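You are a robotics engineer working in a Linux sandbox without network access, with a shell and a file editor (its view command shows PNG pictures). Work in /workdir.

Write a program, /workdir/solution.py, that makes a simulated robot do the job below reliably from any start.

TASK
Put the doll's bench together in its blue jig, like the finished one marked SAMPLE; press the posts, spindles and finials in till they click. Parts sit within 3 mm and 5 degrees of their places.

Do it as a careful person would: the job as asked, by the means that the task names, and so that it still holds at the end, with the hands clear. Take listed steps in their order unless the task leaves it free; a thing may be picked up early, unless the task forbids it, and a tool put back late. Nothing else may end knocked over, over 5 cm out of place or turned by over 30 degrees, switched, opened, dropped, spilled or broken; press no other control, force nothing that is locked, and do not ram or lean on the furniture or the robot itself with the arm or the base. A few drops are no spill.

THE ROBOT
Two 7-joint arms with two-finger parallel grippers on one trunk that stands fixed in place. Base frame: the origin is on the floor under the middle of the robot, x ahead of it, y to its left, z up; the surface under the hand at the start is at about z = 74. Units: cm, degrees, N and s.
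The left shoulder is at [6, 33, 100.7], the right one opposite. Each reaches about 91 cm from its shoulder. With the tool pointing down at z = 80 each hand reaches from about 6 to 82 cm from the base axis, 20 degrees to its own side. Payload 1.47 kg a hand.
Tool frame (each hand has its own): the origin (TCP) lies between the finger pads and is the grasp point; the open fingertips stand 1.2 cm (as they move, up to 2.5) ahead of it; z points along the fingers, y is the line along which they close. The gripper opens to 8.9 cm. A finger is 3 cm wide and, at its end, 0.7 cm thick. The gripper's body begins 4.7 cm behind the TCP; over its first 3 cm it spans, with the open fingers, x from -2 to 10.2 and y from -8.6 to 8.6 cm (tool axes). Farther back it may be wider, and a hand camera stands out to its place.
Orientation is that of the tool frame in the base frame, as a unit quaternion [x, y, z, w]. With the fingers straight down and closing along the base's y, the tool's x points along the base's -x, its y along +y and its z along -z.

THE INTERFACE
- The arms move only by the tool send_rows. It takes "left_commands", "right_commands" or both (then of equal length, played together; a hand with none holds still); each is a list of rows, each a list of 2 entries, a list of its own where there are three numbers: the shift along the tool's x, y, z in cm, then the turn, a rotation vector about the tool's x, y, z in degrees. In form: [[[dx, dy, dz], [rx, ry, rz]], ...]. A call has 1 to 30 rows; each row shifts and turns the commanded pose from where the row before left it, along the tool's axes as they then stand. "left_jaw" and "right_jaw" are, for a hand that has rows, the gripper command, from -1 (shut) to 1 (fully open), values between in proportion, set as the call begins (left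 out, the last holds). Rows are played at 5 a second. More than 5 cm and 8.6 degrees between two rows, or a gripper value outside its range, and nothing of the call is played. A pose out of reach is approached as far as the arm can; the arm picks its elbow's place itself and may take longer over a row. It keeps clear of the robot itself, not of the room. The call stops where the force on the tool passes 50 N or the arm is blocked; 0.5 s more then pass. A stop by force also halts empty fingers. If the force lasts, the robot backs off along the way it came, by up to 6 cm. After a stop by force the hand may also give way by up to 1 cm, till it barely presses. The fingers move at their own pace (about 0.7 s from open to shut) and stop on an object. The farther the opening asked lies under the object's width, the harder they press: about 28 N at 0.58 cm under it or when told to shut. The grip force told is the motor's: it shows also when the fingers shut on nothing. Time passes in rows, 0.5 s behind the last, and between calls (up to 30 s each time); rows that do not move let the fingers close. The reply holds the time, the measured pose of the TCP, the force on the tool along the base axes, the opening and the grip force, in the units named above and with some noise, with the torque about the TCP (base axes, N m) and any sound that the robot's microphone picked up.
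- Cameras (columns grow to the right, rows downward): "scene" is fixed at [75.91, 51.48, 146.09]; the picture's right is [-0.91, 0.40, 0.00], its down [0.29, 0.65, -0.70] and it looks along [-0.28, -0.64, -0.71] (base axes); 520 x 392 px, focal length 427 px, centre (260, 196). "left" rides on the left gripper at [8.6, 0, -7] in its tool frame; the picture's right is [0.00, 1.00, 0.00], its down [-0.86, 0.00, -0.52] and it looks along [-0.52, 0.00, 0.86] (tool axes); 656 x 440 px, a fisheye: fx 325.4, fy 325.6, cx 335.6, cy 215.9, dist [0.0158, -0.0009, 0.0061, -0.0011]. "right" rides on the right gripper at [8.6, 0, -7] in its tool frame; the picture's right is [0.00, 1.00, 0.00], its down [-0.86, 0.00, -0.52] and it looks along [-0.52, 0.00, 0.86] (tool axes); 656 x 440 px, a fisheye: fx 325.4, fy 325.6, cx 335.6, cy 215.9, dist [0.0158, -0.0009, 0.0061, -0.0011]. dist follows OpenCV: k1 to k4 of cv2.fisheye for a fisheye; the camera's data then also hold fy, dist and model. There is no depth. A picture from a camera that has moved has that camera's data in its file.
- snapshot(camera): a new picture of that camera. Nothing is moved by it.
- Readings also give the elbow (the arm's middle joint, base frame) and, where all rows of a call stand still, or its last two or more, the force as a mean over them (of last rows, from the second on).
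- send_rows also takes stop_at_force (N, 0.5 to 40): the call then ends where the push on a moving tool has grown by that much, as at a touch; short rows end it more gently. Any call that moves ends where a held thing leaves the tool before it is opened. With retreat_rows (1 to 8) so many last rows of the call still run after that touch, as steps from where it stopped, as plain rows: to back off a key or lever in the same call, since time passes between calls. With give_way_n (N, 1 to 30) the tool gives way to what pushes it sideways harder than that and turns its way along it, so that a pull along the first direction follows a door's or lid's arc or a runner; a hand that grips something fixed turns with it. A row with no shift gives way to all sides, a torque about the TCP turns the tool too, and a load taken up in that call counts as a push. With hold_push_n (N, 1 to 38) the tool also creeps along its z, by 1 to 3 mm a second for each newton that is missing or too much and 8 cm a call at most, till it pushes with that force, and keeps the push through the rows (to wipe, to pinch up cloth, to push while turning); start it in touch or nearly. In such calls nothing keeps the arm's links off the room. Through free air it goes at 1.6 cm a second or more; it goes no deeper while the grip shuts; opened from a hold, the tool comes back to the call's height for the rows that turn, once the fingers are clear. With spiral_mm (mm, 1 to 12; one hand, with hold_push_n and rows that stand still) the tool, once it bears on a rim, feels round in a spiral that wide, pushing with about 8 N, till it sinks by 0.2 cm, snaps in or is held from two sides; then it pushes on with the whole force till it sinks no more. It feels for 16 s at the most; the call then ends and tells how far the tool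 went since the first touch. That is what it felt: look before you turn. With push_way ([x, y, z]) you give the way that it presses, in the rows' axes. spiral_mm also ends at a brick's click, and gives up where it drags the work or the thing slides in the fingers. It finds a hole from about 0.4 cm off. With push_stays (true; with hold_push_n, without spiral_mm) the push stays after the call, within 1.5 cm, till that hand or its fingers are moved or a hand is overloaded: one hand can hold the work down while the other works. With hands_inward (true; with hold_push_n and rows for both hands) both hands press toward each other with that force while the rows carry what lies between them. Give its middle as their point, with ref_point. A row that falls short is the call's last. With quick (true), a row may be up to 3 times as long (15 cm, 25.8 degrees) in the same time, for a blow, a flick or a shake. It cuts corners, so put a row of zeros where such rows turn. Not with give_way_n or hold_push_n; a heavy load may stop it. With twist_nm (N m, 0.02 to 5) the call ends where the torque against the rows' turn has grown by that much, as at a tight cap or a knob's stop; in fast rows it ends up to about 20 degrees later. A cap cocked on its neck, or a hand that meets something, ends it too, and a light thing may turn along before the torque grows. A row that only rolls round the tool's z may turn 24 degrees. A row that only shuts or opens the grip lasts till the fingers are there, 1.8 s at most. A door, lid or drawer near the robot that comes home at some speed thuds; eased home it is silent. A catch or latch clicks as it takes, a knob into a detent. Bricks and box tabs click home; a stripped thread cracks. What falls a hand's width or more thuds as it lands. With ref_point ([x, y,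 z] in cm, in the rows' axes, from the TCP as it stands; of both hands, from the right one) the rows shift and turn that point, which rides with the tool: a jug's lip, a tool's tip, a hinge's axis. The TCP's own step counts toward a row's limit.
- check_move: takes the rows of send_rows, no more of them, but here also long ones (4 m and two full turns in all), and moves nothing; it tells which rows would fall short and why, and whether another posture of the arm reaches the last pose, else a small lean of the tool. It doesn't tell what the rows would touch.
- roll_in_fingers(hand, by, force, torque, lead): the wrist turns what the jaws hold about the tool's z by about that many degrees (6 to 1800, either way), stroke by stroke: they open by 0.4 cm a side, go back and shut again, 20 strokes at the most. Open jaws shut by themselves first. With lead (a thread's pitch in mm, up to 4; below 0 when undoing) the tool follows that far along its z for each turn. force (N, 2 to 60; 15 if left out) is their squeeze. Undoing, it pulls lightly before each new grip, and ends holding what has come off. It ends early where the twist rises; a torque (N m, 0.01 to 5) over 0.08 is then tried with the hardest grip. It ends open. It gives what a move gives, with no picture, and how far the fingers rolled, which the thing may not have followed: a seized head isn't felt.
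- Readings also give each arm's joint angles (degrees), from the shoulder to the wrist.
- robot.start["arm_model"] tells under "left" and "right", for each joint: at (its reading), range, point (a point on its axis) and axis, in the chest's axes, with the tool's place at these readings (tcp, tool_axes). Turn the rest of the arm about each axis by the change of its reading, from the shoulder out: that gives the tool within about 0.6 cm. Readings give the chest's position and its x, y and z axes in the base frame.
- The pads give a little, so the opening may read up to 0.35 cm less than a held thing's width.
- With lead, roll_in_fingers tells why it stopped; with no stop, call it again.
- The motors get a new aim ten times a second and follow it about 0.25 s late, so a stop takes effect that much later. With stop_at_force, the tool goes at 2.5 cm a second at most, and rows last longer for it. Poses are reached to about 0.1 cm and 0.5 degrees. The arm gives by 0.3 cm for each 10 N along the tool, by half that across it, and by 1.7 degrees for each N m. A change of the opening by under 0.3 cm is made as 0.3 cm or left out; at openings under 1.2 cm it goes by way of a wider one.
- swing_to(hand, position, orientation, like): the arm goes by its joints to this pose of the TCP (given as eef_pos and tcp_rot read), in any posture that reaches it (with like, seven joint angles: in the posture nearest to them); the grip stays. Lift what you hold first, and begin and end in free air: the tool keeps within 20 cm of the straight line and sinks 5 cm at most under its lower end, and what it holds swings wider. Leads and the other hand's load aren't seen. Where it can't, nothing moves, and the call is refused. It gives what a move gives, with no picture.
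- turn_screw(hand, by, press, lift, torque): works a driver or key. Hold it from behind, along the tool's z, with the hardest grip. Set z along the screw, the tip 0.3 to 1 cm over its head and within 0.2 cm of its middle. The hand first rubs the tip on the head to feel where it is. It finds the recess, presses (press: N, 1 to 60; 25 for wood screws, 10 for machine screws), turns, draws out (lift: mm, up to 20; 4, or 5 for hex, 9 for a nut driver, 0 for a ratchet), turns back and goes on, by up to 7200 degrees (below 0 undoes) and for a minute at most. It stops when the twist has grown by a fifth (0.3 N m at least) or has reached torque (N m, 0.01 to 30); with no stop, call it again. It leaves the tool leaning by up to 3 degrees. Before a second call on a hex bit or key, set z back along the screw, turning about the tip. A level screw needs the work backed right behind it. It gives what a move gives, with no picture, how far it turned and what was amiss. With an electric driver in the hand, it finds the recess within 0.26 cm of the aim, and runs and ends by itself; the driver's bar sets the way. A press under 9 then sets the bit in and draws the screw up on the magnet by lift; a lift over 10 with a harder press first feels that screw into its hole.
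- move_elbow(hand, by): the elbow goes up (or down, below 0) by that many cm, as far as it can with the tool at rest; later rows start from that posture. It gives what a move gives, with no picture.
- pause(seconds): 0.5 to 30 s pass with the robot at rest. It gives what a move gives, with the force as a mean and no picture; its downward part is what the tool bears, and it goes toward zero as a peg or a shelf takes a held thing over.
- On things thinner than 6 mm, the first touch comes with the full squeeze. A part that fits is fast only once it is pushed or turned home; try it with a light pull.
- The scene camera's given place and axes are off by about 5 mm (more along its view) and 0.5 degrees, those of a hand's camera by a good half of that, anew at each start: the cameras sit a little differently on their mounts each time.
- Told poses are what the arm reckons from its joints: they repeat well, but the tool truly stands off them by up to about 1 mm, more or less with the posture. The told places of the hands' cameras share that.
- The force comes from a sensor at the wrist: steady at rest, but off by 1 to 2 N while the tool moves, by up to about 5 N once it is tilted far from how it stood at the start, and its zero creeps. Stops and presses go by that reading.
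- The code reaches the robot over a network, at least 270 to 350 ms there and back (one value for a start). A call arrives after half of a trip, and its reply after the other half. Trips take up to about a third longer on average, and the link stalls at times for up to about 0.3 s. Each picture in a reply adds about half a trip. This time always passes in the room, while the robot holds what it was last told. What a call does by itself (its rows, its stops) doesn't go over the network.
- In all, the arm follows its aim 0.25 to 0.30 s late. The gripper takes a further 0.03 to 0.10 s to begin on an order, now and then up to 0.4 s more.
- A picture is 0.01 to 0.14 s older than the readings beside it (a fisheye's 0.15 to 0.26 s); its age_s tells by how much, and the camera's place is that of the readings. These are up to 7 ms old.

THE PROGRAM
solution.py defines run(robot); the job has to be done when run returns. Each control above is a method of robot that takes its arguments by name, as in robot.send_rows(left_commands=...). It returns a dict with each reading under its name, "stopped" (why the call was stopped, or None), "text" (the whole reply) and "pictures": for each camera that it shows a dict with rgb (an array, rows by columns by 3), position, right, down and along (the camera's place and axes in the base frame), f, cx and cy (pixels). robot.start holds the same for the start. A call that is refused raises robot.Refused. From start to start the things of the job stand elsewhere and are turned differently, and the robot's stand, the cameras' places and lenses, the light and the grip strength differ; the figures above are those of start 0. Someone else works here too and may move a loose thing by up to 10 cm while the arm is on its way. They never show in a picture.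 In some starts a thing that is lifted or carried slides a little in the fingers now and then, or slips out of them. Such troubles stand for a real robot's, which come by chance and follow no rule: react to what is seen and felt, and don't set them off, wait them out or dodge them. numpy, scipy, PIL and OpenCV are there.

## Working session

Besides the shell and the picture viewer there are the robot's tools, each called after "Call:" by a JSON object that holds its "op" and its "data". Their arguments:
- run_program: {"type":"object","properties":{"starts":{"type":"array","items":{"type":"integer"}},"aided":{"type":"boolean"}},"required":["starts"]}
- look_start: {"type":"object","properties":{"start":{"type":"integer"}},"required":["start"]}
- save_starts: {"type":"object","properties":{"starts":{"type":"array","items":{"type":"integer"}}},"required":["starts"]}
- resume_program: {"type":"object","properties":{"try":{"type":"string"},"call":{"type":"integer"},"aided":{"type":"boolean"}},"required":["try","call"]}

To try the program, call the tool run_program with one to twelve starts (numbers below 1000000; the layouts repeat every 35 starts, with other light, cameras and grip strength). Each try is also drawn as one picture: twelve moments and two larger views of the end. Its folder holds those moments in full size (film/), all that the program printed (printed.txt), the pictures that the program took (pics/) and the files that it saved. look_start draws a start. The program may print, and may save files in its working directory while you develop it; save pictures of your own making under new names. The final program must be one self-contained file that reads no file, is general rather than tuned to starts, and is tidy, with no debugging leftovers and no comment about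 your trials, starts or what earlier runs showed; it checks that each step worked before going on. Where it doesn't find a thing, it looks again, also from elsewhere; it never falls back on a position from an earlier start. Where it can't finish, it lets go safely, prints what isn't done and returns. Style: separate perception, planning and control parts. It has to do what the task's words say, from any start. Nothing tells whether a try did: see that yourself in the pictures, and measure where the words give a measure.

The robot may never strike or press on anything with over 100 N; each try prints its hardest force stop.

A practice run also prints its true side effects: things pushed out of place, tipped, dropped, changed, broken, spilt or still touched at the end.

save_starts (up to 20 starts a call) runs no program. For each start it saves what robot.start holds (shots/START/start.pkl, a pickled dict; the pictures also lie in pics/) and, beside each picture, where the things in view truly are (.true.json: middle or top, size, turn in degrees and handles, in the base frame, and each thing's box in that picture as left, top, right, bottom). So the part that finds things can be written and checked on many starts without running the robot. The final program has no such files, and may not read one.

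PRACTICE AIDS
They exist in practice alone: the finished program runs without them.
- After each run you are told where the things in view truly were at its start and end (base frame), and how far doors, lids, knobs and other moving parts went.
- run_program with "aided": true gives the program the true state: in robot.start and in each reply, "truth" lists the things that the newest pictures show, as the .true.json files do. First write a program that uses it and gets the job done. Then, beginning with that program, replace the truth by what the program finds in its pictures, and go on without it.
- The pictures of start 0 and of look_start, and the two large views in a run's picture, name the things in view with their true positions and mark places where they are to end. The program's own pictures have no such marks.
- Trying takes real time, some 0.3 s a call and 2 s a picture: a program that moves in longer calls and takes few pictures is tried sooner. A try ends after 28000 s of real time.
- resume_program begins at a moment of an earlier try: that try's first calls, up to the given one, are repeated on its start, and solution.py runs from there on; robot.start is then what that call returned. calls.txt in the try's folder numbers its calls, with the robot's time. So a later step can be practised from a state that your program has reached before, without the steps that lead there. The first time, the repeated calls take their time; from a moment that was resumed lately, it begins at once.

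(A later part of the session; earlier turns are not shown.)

View /workdir/view/s0_scene.png

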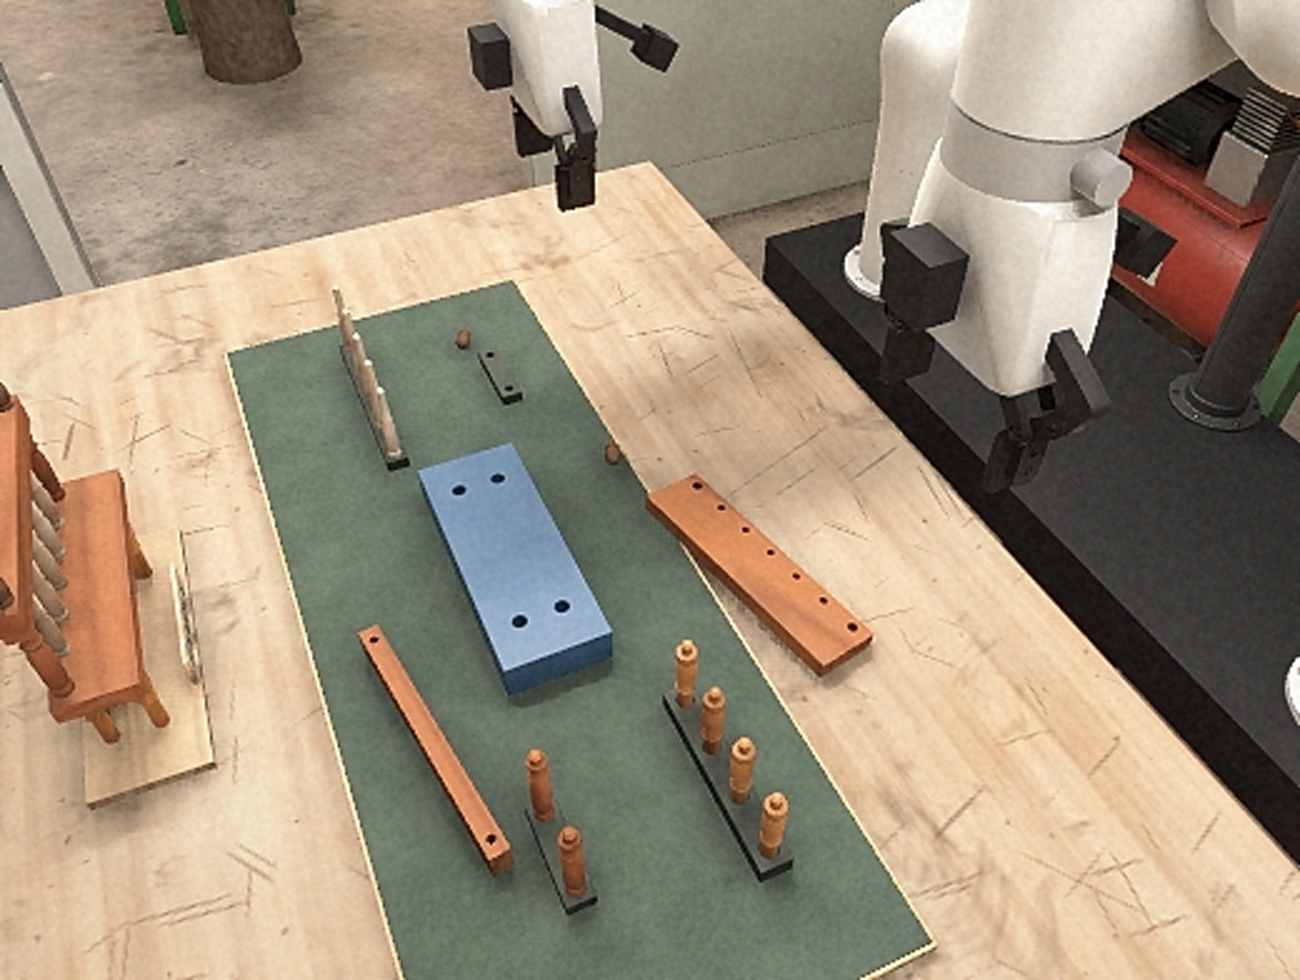

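View /workdir/view/s0_right.png

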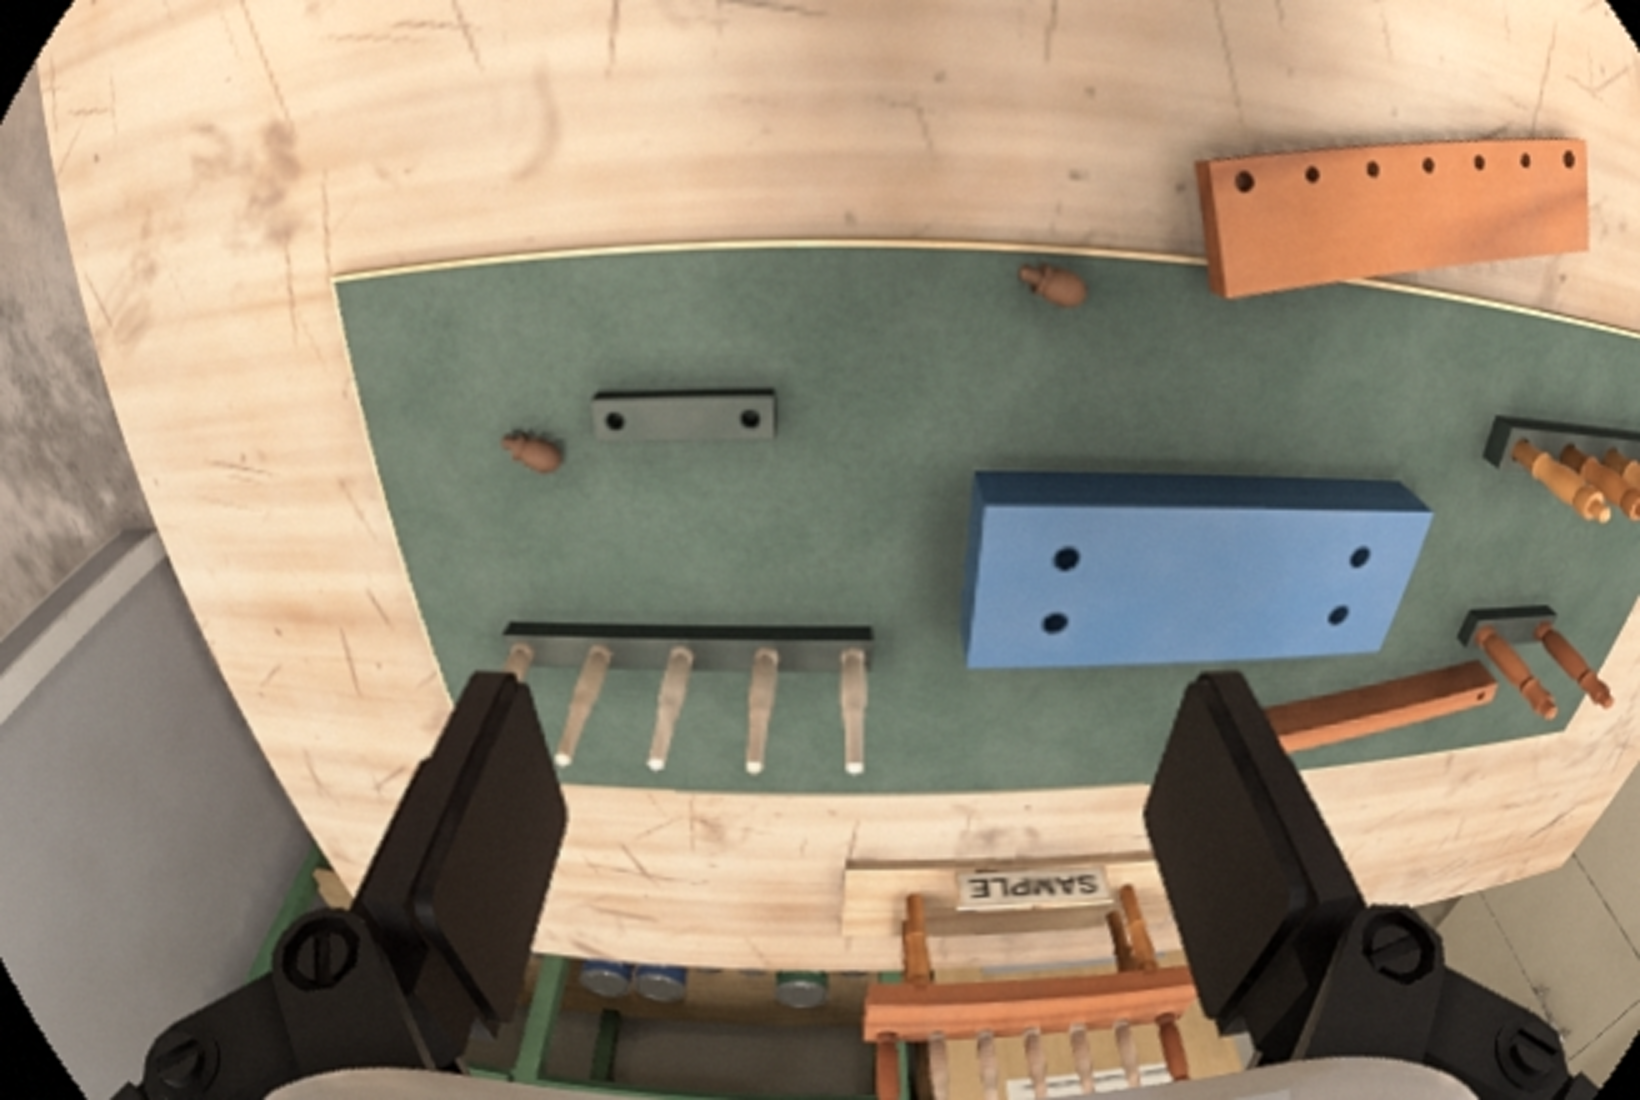

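View /workdir/view/mont0.png

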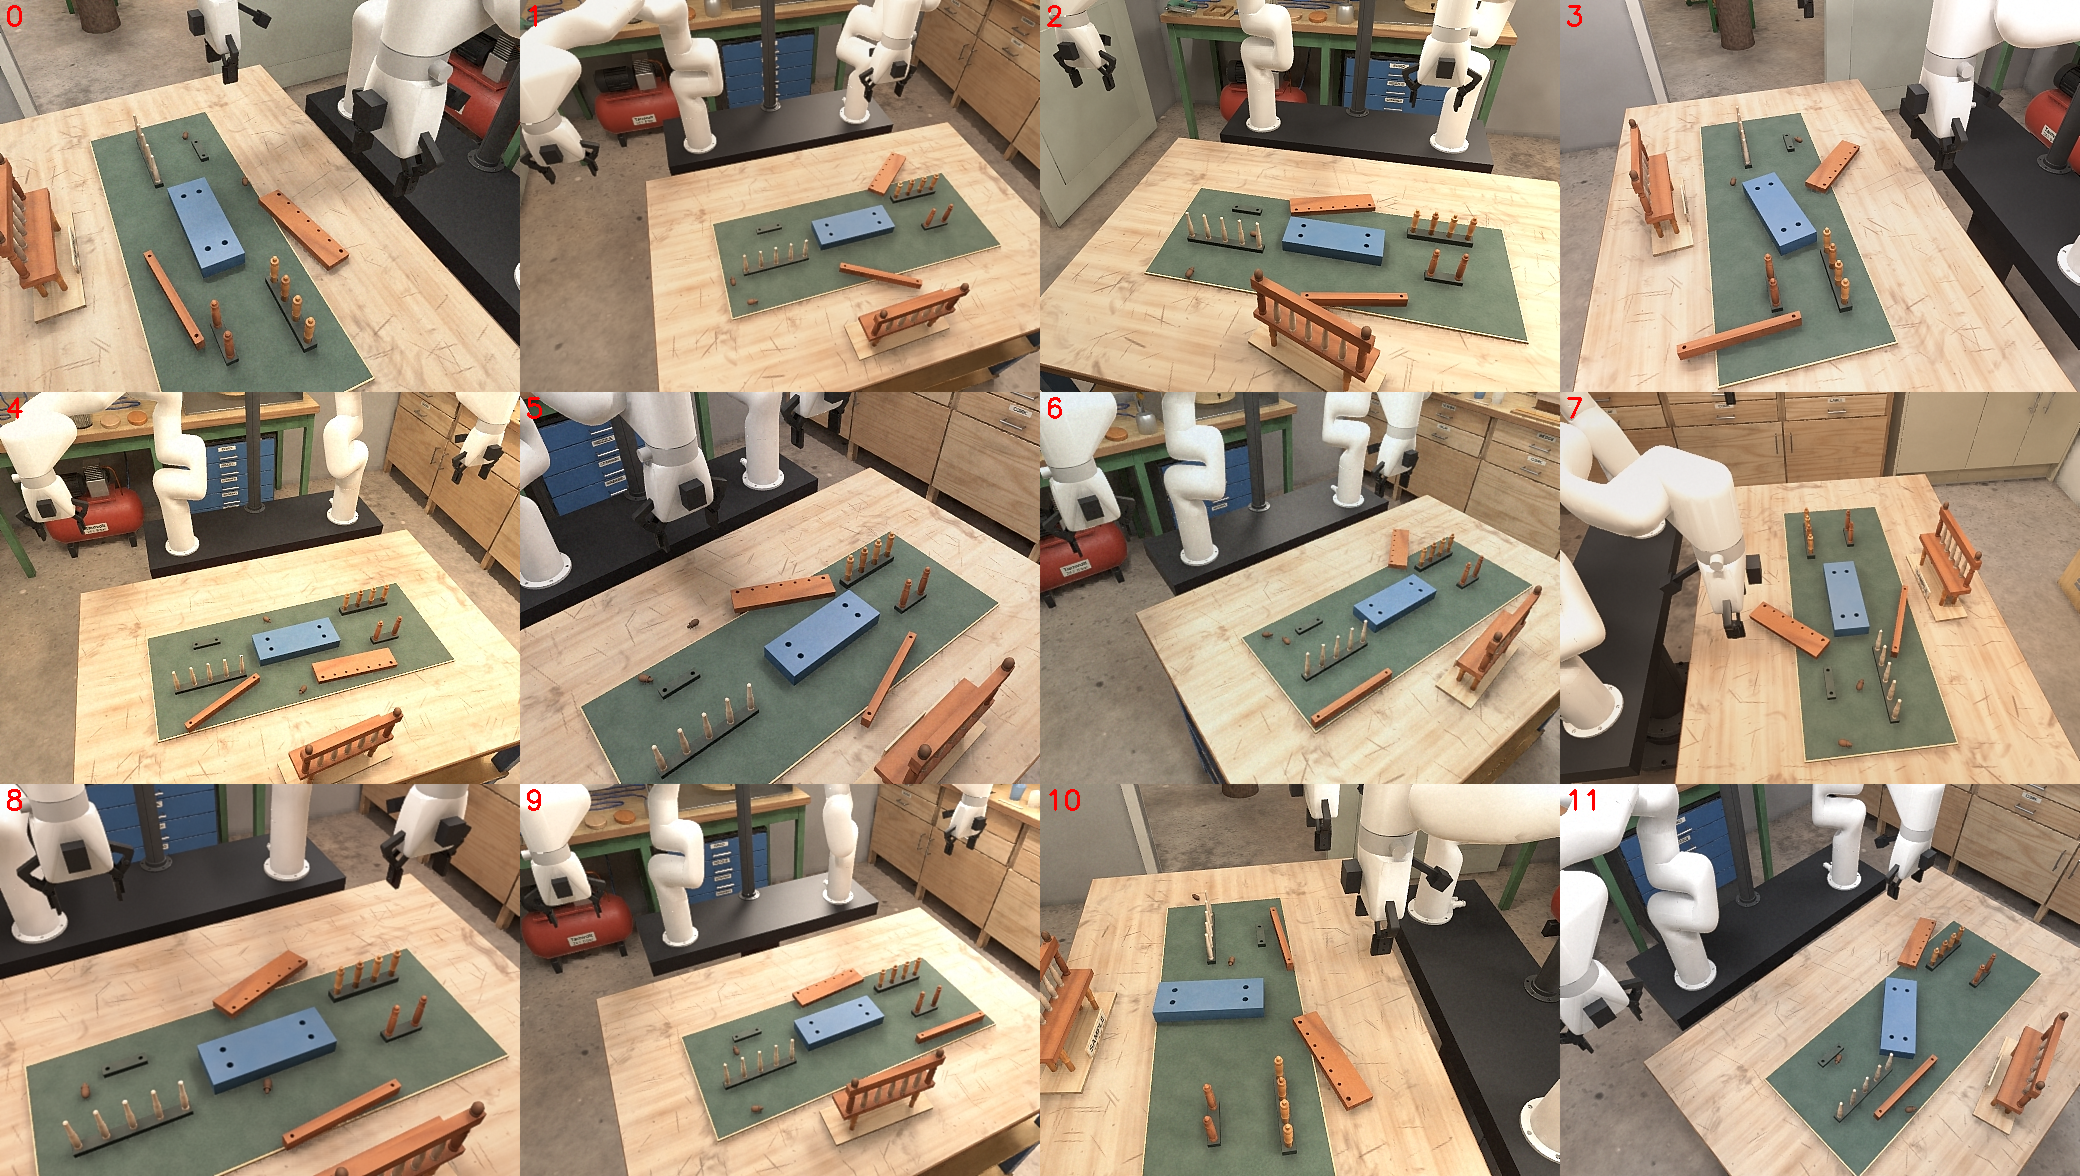

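View /workdir/view/mont1.png

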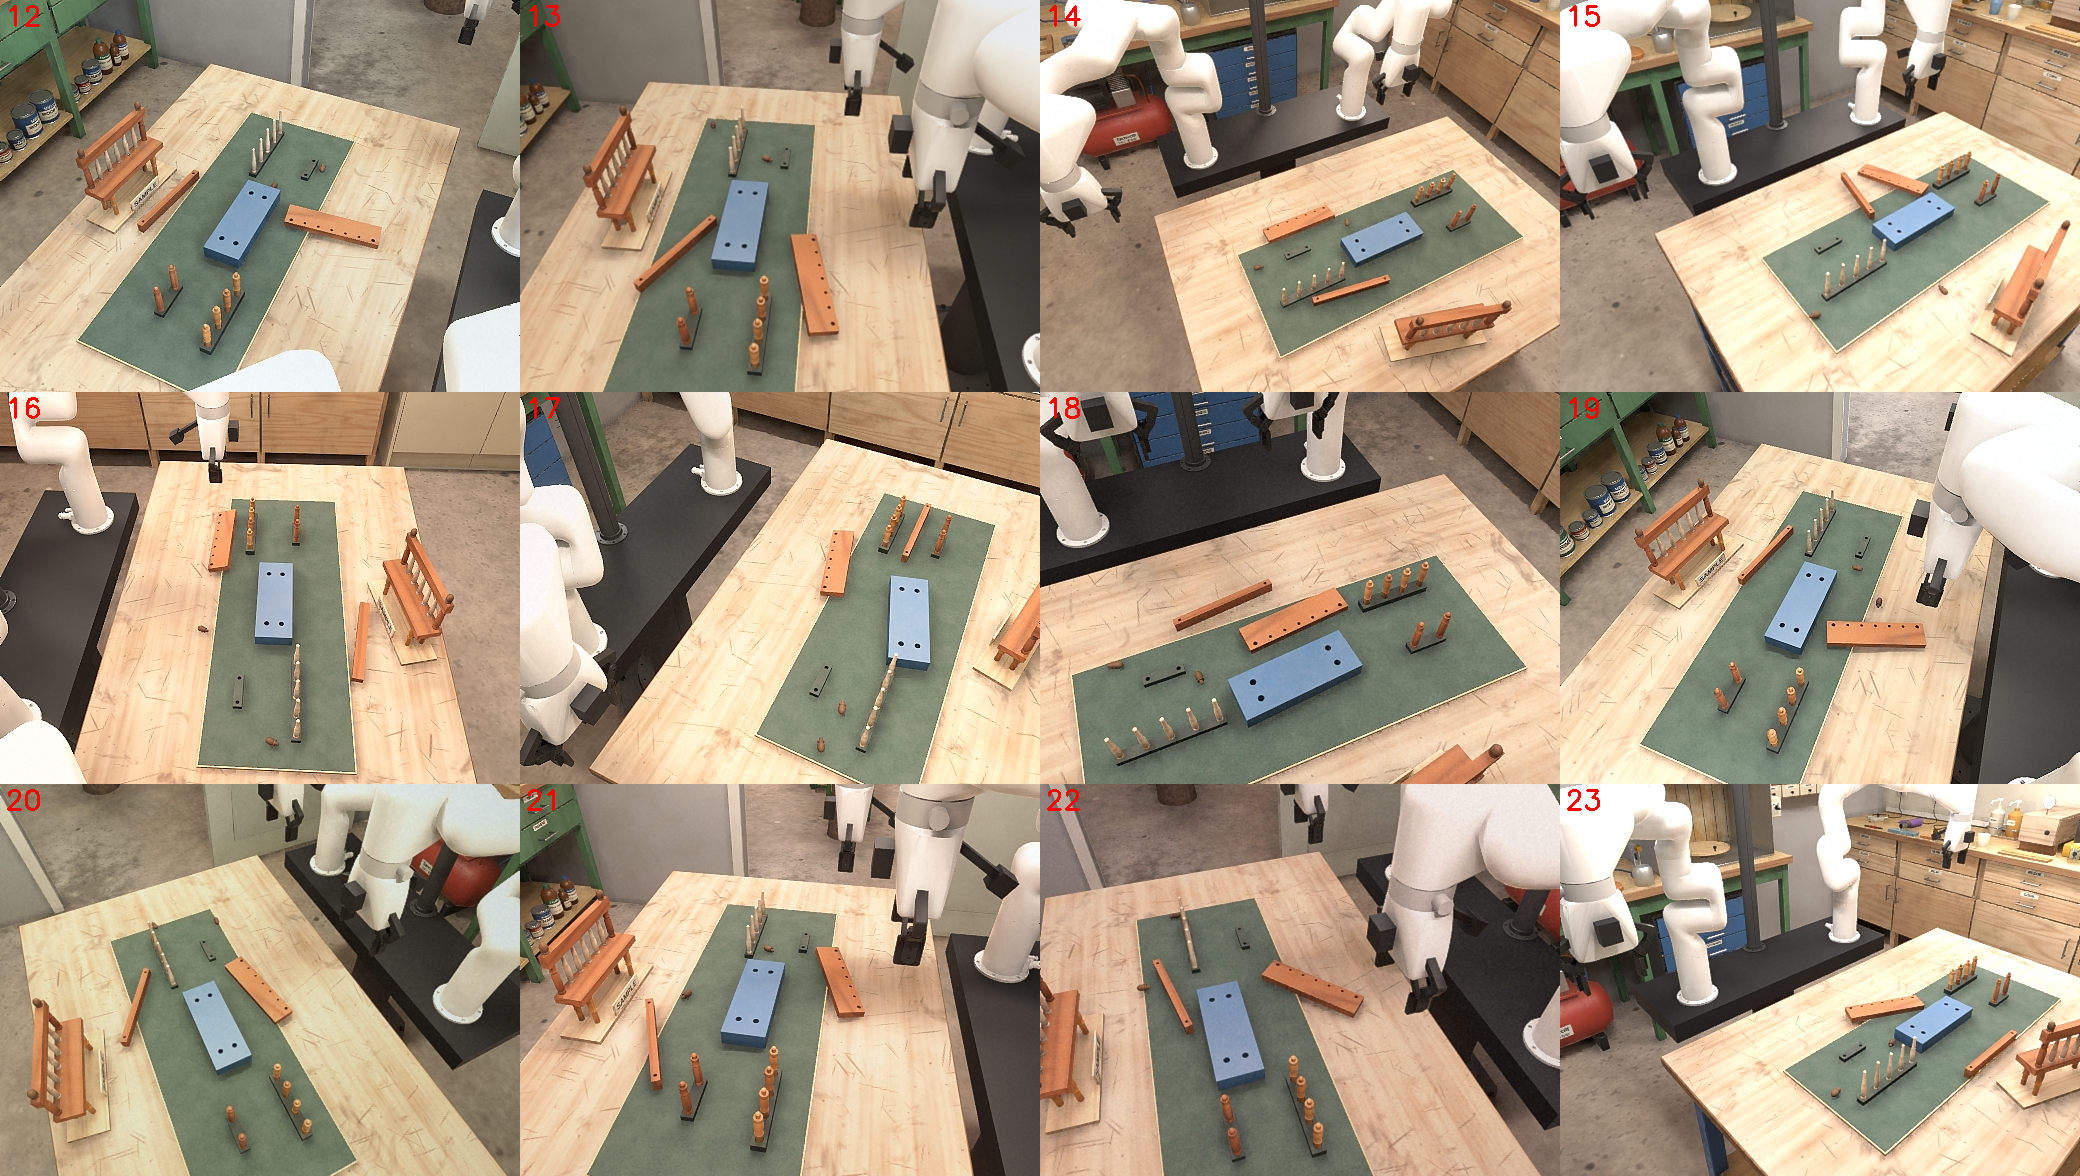

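View /workdir/view/mont2.png

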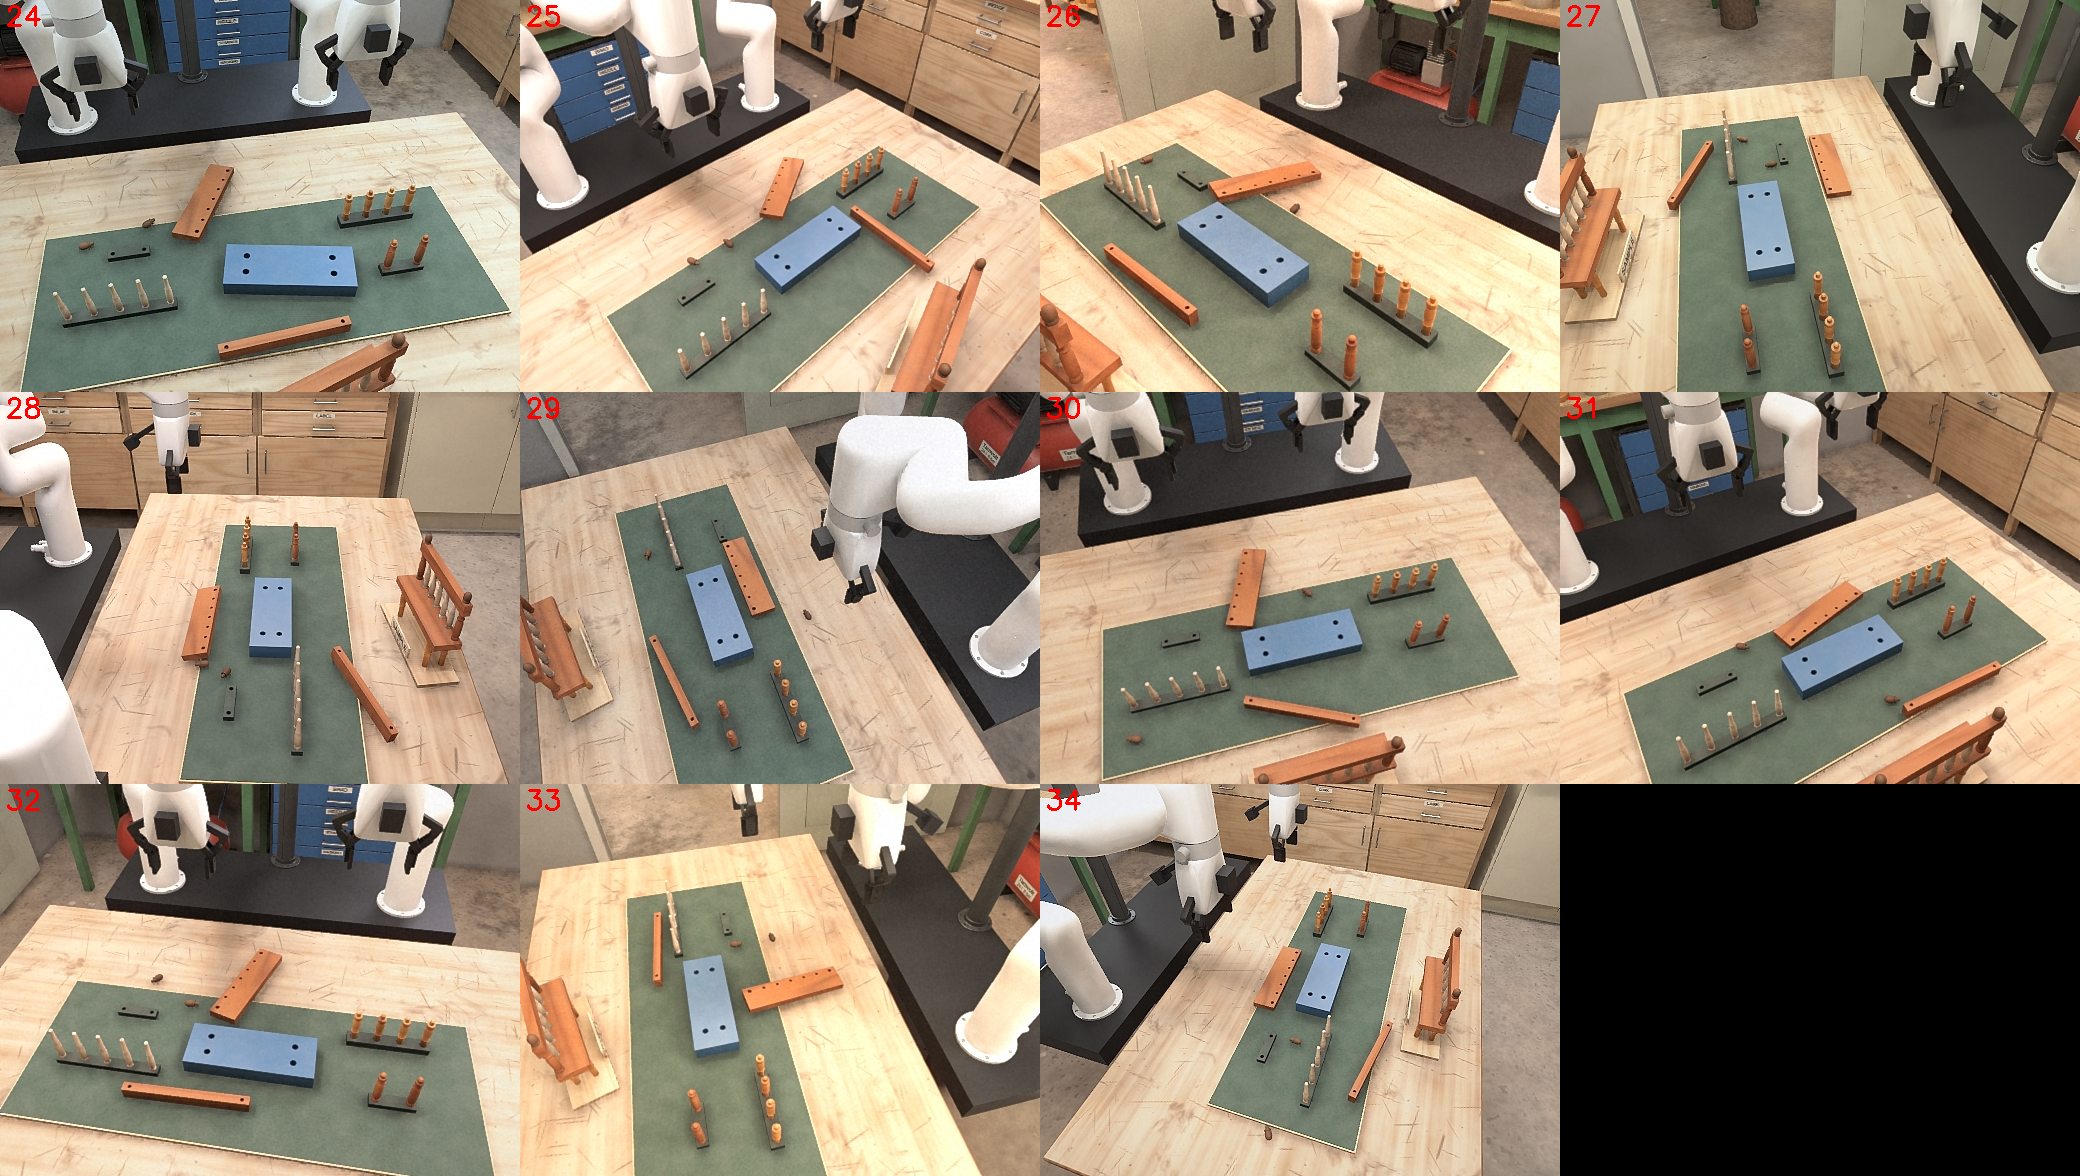

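```bash
cd /workdir && cat > dev/truth.py <<'E'
import json,pickle,numpy as np
def truth(i):
    out=[]
    for c in ['scene','left','right']:
        for t in json.load(open(f'/workdir/shots/{i}/pics/000_{c}.true.json'))['things']:
            if not any(o['name']==t['name'] and o['centre']==t['centre'] for o in out): out.append(t)
    return out
def start(i): return pickle.load(open(f'/workdir/shots/{i}/start.pkl','rb'))
E
cd dev && python3 -c "
from truth import *
for i in range(35):
    T=truth(i); s=start(i)
    def f(n,k=9): return ' '.join('(%.0f,%.0f,%.1f y%d t%d)'%(*t['centre'],t['yaw'],t['tilt']) for t in [t for t in T if n in t['name']][:k])
    print(i,len(T),'J',f('jig'),'S',f('seat'),'R',f('rail'),'F',f('finial'))
print(set((t['name'],tuple(t['size'])) for i in range(35) for t in truth(i)))
for i in range(35):
    T=truth(i); s=start(i)
    def f(n): 
        a=np.array([t['centre'] for t in T if t['name'].endswith(n)]); return '%d(%.1f,%.1f,%.1f) y%d'%(len(a),*a.mean(0),[t['yaw'] for t in T if t['name'].endswith(n)][0])
    print(i,f('leg'),f('post'),f('spindle'),np.round(s['left_eef_pos']),np.round(s['right_eef_pos']))
"
```

```text
0 16 J (62,-8,76.7 y-90 t0) S (43,1,75.4 y103 t6) R (74,6,76.3 y-81 t0) F (56,-40,75.7 y-115 t90) (49,-17,75.7 y-109 t90)
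1 16 J (62,7,76.7 y-90 t0) S (43,30,75.5 y132 t4) R (80,8,76.3 y60 t0) F (70,-32,75.7 y179 t90) (78,-29,75.7 y85 t90)
2 16 J (62,2,76.7 y-90 t0) S (48,-1,75.8 y-73 t0) R (79,9,76.3 y-78 t0) F (79,-29,75.7 y174 t90) (64,-18,75.7 y87 t90)
3 16 J (68,1,76.7 y104 t0) S (50,-14,75.6 y49 t5) R (80,31,76.3 y-177 t0) F (78,-14,75.7 y-107 t90) (57,-28,75.7 y-56 t90)
4 16 J (62,-8,76.7 y-90 t0) S (74,5,75.8 y-93 t0) R (75,-32,76.3 y-67 t0) F (78,-11,75.7 y-53 t90) (52,-13,75.7 y34 t90)
5 16 J (64,6,76.7 y-88 t0) S (49,7,75.8 y65 t0) R (79,9,76.3 y-70 t0) F (43,-13,74.7 y-175 t90) (50,-28,75.7 y38 t90)
6 16 J (62,2,76.7 y-90 t0) S (43,24,75.5 y130 t4) R (79,-28,76.3 y90 t0) F (51,-34,75.7 y56 t90) (56,-31,75.7 y-177 t90)
7 16 J (68,-8,76.7 y-90 t0) S (51,-16,75.7 y-44 t5) R (81,-17,76.3 y-112 t0) F (67,-34,75.7 y58 t90) (61,-48,75.7 y-19 t90)
8 16 J (62,2,76.7 y-90 t0) S (45,8,75.6 y-68 t6) R (79,8,76.3 y-85 t0) F (69,-1,75.7 y-29 t90) (58,-30,75.7 y173 t90)
9 16 J (68,-3,76.7 y-90 t0) S (53,2,75.8 y95 t0) R (82,25,76.3 y-92 t0) F (64,-33,75.7 y180 t90) (82,-34,75.7 y73 t90)
10 16 J (68,-6,76.7 y-5 t0) S (44,12,75.5 y-71 t6) R (50,-26,76.3 y-85 t0) F (72,-49,74.7 y38 t90) (63,-19,75.7 y73 t90)
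11 16 J (60,-1,76.7 y-53 t0) S (46,26,75.6 y-71 t7) R (74,-16,76.3 y-91 t0) F (79,-19,75.7 y63 t90) (57,-23,75.7 y-75 t90)
12 16 J (68,-8,76.7 y-90 t0) S (48,-17,75.5 y9 t3) R (88,-8,75.3 y-98 t0) F (66,-23,75.7 y80 t90) (57,-35,75.7 y-84 t90)
13 16 J (68,7,76.7 y-90 t0) S (51,20,75.6 y103 t8) R (80,16,76.3 y-121 t0) F (82,-30,75.7 y114 t90) (65,-17,75.7 y159 t90)
14 16 J (68,7,76.7 y-90 t0) S (51,-13,75.4 y90 t12) R (78,-10,76.3 y-98 t0) F (60,-31,75.7 y73 t90) (57,1,75.7 y148 t90)
15 16 J (62,2,76.7 y-90 t0) S (44,11,75.6 y-162 t4) R (43,-3,76.0 y164 t4) F (71,-39,75.7 y-116 t90) (83,-9,74.7 y-98 t90)
16 16 J (62,2,76.7 y-90 t0) S (47,25,75.7 y89 t16) R (84,-8,74.8 y80 t90) F (63,-34,75.7 y-22 t90) (45,-6,74.7 y-112 t90)
17 16 J (72,5,76.7 y-74 t0) S (51,16,75.5 y103 t8) R (66,35,76.3 y-91 t0) F (66,-32,75.7 y113 t90) (66,-22,75.7 y104 t90)
18 16 J (66,0,76.7 y95 t0) S (53,5,75.8 y-84 t0) R (43,-7,75.3 y97 t0) F (58,-17,75.7 y6 t90) (49,-31,75.7 y-107 t90)
19 16 J (62,7,76.7 y-90 t0) S (44,8,75.6 y-158 t4) R (78,-5,76.3 y-101 t0) F (46,-2,74.7 y-174 t90) (54,-10,75.7 y94 t90)
20 16 J (68,12,76.7 y-90 t0) S (53,6,75.8 y101 t0) R (84,-3,76.3 y-120 t0) F (53,-23,75.7 y-98 t90) (71,-30,75.7 y-79 t90)
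21 16 J (62,-8,76.7 y-90 t0) S (45,-19,75.5 y109 t7) R (80,7,76.3 y116 t0) F (78,-8,75.7 y69 t90) (64,-28,75.7 y156 t90)
22 16 J (69,11,76.7 y90 t0) S (49,4,75.5 y134 t4) R (79,-3,76.3 y-78 t0) F (75,-32,75.7 y0 t90) (85,-8,75.7 y172 t90)
23 16 J (68,7,76.7 y-90 t0) S (53,3,75.8 y64 t0) R (85,7,76.3 y-91 t0) F (64,-8,75.7 y-68 t90) (67,-31,75.7 y95 t90)
24 16 J (66,12,76.7 y-102 t0) S (43,-2,75.5 y-26 t4) R (79,8,76.3 y93 t0) F (48,-14,75.7 y123 t90) (52,-26,75.7 y103 t90)
25 16 J (62,2,76.7 y-90 t0) S (43,11,75.5 y124 t4) R (72,18,76.3 y-179 t0) F (49,-11,75.7 y-162 t90) (48,-20,75.7 y7 t90)
26 16 J (62,2,76.7 y-90 t0) S (44,-12,75.6 y-17 t4) R (78,-3,76.3 y94 t0) F (46,-2,74.7 y108 t90) (58,-36,75.7 y89 t90)
27 16 J (62,12,76.7 y-90 t0) S (44,-8,74.8 y-91 t0) R (77,-9,76.3 y66 t0) F (58,-9,75.7 y8 t90) (64,-21,75.7 y-30 t90)
28 16 J (62,7,76.7 y-90 t0) S (47,6,75.6 y-91 t15) R (81,-15,76.2 y-65 t10) F (53,-10,75.7 y-118 t90) (48,-8,75.7 y-170 t90)
29 16 J (62,2,76.7 y-90 t0) S (53,-6,75.8 y-89 t0) R (76,14,76.3 y-80 t0) F (43,9,74.7 y-174 t90) (74,-22,75.7 y60 t90)
30 16 J (62,2,76.7 y-90 t0) S (45,-6,75.6 y161 t4) R (77,-2,76.3 y-115 t0) F (50,6,75.7 y-148 t90) (74,-34,75.7 y-109 t90)
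31 16 J (62,12,76.7 y-90 t0) S (49,14,75.8 y-76 t0) R (80,26,76.3 y-94 t0) F (76,15,75.7 y59 t90) (49,-5,75.7 y49 t90)
32 16 J (62,2,76.7 y-90 t0) S (43,-2,75.5 y162 t4) R (73,-8,76.3 y-89 t0) F (44,-23,74.7 y-130 t90) (51,-13,75.7 y94 t90)
33 16 J (62,12,76.7 y-90 t0) S (43,12,75.5 y-173 t4) R (73,-8,76.3 y86 t0) F (44,-6,74.7 y-174 t90) (54,-5,75.7 y177 t90)
34 16 J (62,-8,76.7 y-90 t0) S (50,-10,75.8 y-90 t0) R (80,-29,76.3 y78 t0) F (62,-52,74.7 y-147 t90) (61,-29,75.7 y179 t90)
{('pale back spindle', (1.2, 1.2, 8.9)), ('crest rail', (22.6, 1.6, 2.6)), ('doll bench leg', (1.6, 1.6, 8.9)), ('doll bench seat', (23.0, 5.8, 1.6)), ('acorn finial', (1.5, 1.5, 3.0)), ('blue leg jig', (24.0, 9.0, 3.4)), ('thick back post', (1.5, 1.5, 8.9))}
0 4(55.0,17.6,79.4) y-90 2(68.0,18.0,79.6) y-90 5(68.0,-34.3,79.6) y-90 [ 43.  18. 107.] [ 50. -26. 102.]
1 4(55.0,32.6,79.4) y-90 2(68.0,33.0,79.6) y-90 5(68.0,-19.3,79.6) y-90 [ 41.  21. 109.] [ 47. -65. 105.]
2 4(55.0,27.6,79.4) y-90 2(68.0,28.0,79.6) y-90 5(68.0,-24.3,79.6) y-90 [ 41.  21. 105.] [ 46. -66. 104.]
3 4(60.0,22.6,79.4) y-90 2(73.0,23.0,79.6) y-90 5(73.0,-29.3,79.6) y-90 [ 42.  19. 103.] [ 45. -66. 100.]
4 4(55.0,17.6,79.4) y-90 2(68.0,18.0,79.6) y-90 5(68.0,-34.3,79.6) y-90 [ 39.  56. 106.] [ 31. -64. 106.]
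5 4(55.0,27.6,79.4) y-90 2(68.0,28.0,79.6) y-90 5(68.0,-24.3,79.6) y-90 [ 41.  21. 107.] [ 45. -11. 100.]
6 4(55.0,27.6,79.4) y-90 2(68.0,28.0,79.6) y-90 5(68.0,-24.3,79.6) y-90 [ 44.  14. 101.] [ 34. -62. 106.]
7 4(60.0,17.6,79.4) y-90 2(73.0,18.0,79.6) y-90 5(73.0,-34.3,79.6) y-90 [ 39.  55. 107.] [ 43. -32. 104.]
8 4(55.0,27.6,79.4) y-90 2(68.0,28.0,79.6) y-90 5(68.0,-24.3,79.6) y-90 [ 56.  33. 103.] [ 41. -21. 103.]
9 4(60.0,22.6,79.4) y-90 2(73.0,23.0,79.6) y-90 5(73.0,-29.3,79.6) y-90 [ 35.  60. 102.] [ 35. -60. 109.]
10 4(55.0,22.6,79.4) y-90 2(68.0,23.0,79.6) y-90 5(68.0,-29.3,79.6) y-90 [ 38.   9. 107.] [ 42. -20. 108.]
11 4(55.0,27.6,79.4) y-90 2(68.0,28.0,79.6) y-90 5(68.0,-24.3,79.6) y-90 [ 44.  14. 105.] [ 35. -61. 109.]
12 4(60.0,17.6,79.4) y-90 2(73.0,18.0,79.6) y-90 5(73.0,-34.3,79.6) y-90 [ 38.  57. 107.] [ 32. -64. 108.]
13 4(60.0,32.6,79.4) y-90 2(73.0,33.0,79.6) y-90 5(73.0,-19.3,79.6) y-90 [ 38.  27. 108.] [ 46.  -8. 101.]
14 4(60.0,32.6,79.4) y-90 2(73.0,33.0,79.6) y-90 5(73.0,-19.3,79.6) y-90 [ 40.  24. 106.] [ 47. -64. 102.]
15 4(55.0,27.6,79.4) y-90 2(68.0,28.0,79.6) y-90 5(68.0,-24.3,79.6) y-90 [ 41.  22. 103.] [ 46. -66. 107.]
16 4(55.0,27.6,79.4) y-90 2(68.0,28.0,79.6) y-90 5(68.0,-24.3,79.6) y-90 [ 47.  25. 101.] [ 46. -66. 107.]
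17 4(60.0,32.6,79.4) y-90 2(73.0,33.0,79.6) y-90 5(73.0,-19.3,79.6) y-90 [ 31.  64. 106.] [ 39. -56. 107.]
18 4(55.0,27.6,79.4) y-90 2(68.0,28.0,79.6) y-90 5(68.0,-24.3,79.6) y-90 [ 38.  11. 109.] [ 34. -19. 111.]
19 4(55.0,32.6,79.4) y-90 2(68.0,33.0,79.6) y-90 5(68.0,-19.3,79.6) y-90 [ 36.  15. 110.] [ 36. -15. 108.]
20 4(60.0,37.6,79.4) y-90 2(73.0,38.0,79.6) y-90 5(73.0,-14.3,79.6) y-90 [ 40.  24. 110.] [ 37. -14. 109.]
21 4(55.0,17.6,79.4) y-90 2(68.0,18.0,79.6) y-90 5(68.0,-34.3,79.6) y-90 [ 37.  11. 110.] [ 46. -30. 101.]
22 4(60.0,32.6,79.4) y-90 2(73.0,33.0,79.6) y-90 5(73.0,-19.3,79.6) y-90 [ 45.  31. 103.] [ 43. -17. 103.]
23 4(60.0,32.6,79.4) y-90 2(73.0,33.0,79.6) y-90 5(73.0,-19.3,79.6) y-90 [ 33.  62. 104.] [ 46. -65. 111.]
24 4(55.0,32.6,79.4) y-90 2(68.0,33.0,79.6) y-90 5(68.0,-19.3,79.6) y-90 [ 46.  28. 104.] [ 43. -17. 101.]
25 4(55.0,27.6,79.4) y-90 2(68.0,28.0,79.6) y-90 5(68.0,-24.3,79.6) y-90 [ 43.  26. 111.] [ 45. -12. 104.]
26 4(55.0,27.6,79.4) y-90 2(68.0,28.0,79.6) y-90 5(68.0,-24.3,79.6) y-90 [ 37.  14. 110.] [ 42. -19. 103.]
27 4(55.0,37.6,79.4) y-90 2(68.0,38.0,79.6) y-90 5(68.0,-14.3,79.6) y-90 [ 34.  19. 111.] [ 48. -63. 101.]
28 4(55.0,32.6,79.4) y-90 2(68.0,33.0,79.6) y-90 5(68.0,-19.3,79.6) y-90 [ 41.  22. 104.] [ 47. -65. 104.]
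29 4(55.0,27.6,79.4) y-90 2(68.0,28.0,79.6) y-90 5(68.0,-24.3,79.6) y-90 [ 42.  18. 105.] [ 46. -66. 102.]
30 4(55.0,27.6,79.4) y-90 2(68.0,28.0,79.6) y-90 5(68.0,-24.3,79.6) y-90 [ 37.  13. 107.] [ 41. -21. 109.]
31 4(55.0,37.6,79.4) y-90 2(68.0,38.0,79.6) y-90 5(68.0,-14.3,79.6) y-90 [ 35.  30. 111.] [ 39.  -3. 107.]
32 4(55.0,27.6,79.4) y-90 2(68.0,28.0,79.6) y-90 5(68.0,-24.3,79.6) y-90 [ 41.  21. 107.] [ 44. -13. 104.]
33 4(55.0,37.6,79.4) y-90 2(68.0,38.0,79.6) y-90 5(68.0,-14.3,79.6) y-90 [ 35.  18. 111.] [ 49.  -8. 108.]
34 4(55.0,17.6,79.4) y-90 2(68.0,18.0,79.6) y-90 5(68.0,-34.3,79.6) y-90 [ 45.  13. 102.] [ 44. -27. 107.]
```

```bash
cd /workdir && cat > dev/base.py <<'E'
import numpy as np, pickle, time
from scipy.spatial.transform import Rotation as Rot
DOWN = np.diag([-1.0, 1.0, -1.0])
def rz(d): return Rot.from_euler('z', d, degrees=True).as_matrix()
def ry(d): return Rot.from_euler('y', d, degrees=True).as_matrix()
def rx(d): return Rot.from_euler('x', d, degrees=True).as_matrix()
def rows_between(p0,R0,p1,R1,step=4.5,turn=8.0):
    rv=Rot.from_matrix(R0.T@R1).as_rotvec(degrees=True)
    n=max(1,int(np.ceil(max(np.linalg.norm(p1-p0)/step,np.linalg.norm(rv)/turn))))
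    rows=[]
    for k in range(n):
        R=R0@Rot.from_rotvec(rv*k/n,degrees=True).as_matrix()
        rows.append([(R.T@(p1-p0)/n).tolist(),(rv/n).tolist()])
    return rows
Z=[[0,0,0],[0,0,0]]
class Bot:
    def __init__(s,robot):
        s.r=robot; s.last=robot.start; s.log=[]
    def pose(s,h): return np.array(s.last[h+'_eef_pos']),Rot.from_quat(s.last[h+'_tcp_rot']).as_matrix()
    def call(s,name,**kw):
        o=getattr(s.r,name)(**kw)
        if 'left_eef_pos' in o or 'right_eef_pos' in o: s.last={**s.last,**o}
        return o
    def rows(s,h,rows,jaw=None,**kw):
        for i in range(0,len(rows),30):
            a={h+'_commands':rows[i:i+30]}
            if jaw is not None: a[h+'_jaw']=jaw
            o=s.call('send_rows',**a,**kw)
            if o['stopped']: print('STOPPED',o['stopped']); break
        return o
    def go(s,h,p,R=None,jaw=None,step=4.5,**kw):
        p0,R0=s.pose(h)
        if R is None: R=R0
        o=s.rows(h,rows_between(p0,R0,np.array(p,float),R,step),jaw,**kw)
        p1,R1=s.pose(h)
        print(h,'go',np.round(p,2),'err',np.round(p1-p,2),'ang',np.round(Rot.from_matrix(R1@R.T).as_rotvec(degrees=True),2),'F',o[h+'_contact_force'],'gap',o[h+'_finger_gap'],'t',o['time'])
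        return o
    def snap(s,c,tag=''):
        o=s.r.snapshot(camera=c)
        s.log.append(dict(tag=tag,cam=c,pic=o['pictures'][c],state={k:v for k,v in {**s.last,**o}.items() if k not in('pictures','arm_model')}))
        return o
    def save(s): pickle.dump(s.log,open('log.pkl','wb'))
def jaw(w): return float(np.clip(w/8.9*2-1,-1,1))
E
cat > dev/e1.py <<'E'
def run(robot):
    b=Bot(robot)
    print([a for a in dir(robot) if not a.startswith('_')])
    o=b.go('left',[42,35,107],DOWN)
    print(o['text']); print(o.keys(), o['pictures'].keys())
    o=b.snap('right'); print(o['text']); print(o.keys())
    # sample
    for y in (-20,-10,0):
        b.go('right',[78,y,97],ry(-30)@DOWN); b.snap('right','sample')
    b.go('right',[82,-8,95],ry(-45)@DOWN); b.snap('right','sample')
    b.go('right',[80,-12,90],ry(-55)@DOWN); b.snap('right','sample')
    b.go('right',[70,-12,97],DOWN)
    b.go('right',[62,-8,88],DOWN); b.snap('right','jig')
    b.go('right',[62,-16,84],DOWN); b.snap('right','jig')
    b.go('right',[56,-34,92],DOWN); b.snap('right','spindles')
    b.go('right',[63,-34,83],ry(-20)@DOWN); b.snap('right','spindles')
    b.go('right',[56.5,-38,80],DOWN); b.snap('right','finial')
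    b.go('right',[56.5,-38,77.8],DOWN,jaw=1); b.snap('right','finial')
    b.go('right',[50,-38,100],DOWN)
    b.go('left',[48,17.6,92],DOWN)
    b.go('left',[49,17.6,84],ry(-20)@DOWN); b.snap('left','legs')
    b.go('left',[49,17.6,94],DOWN)
    b.go('left',[65,18,94],ry(-20)@DOWN)
    b.go('left',[67,18,88],ry(-20)@DOWN); b.snap('left','posts')
    b.go('left',[72,6,92],DOWN); b.snap('left','rail')
    b.go('left',[44,0,92],DOWN); b.snap('left','seat')
    b.go('left',[44,0,84],DOWN); b.snap('left','seat')
    b.go('left',[44,20,100],DOWN)
    print(robot.check_move(left_commands=[[[-60,0,0],[0,0,0]]]))
    b.save()
E
cat dev/base.py dev/e1.py > solution.py
```

```text
(no output)
```

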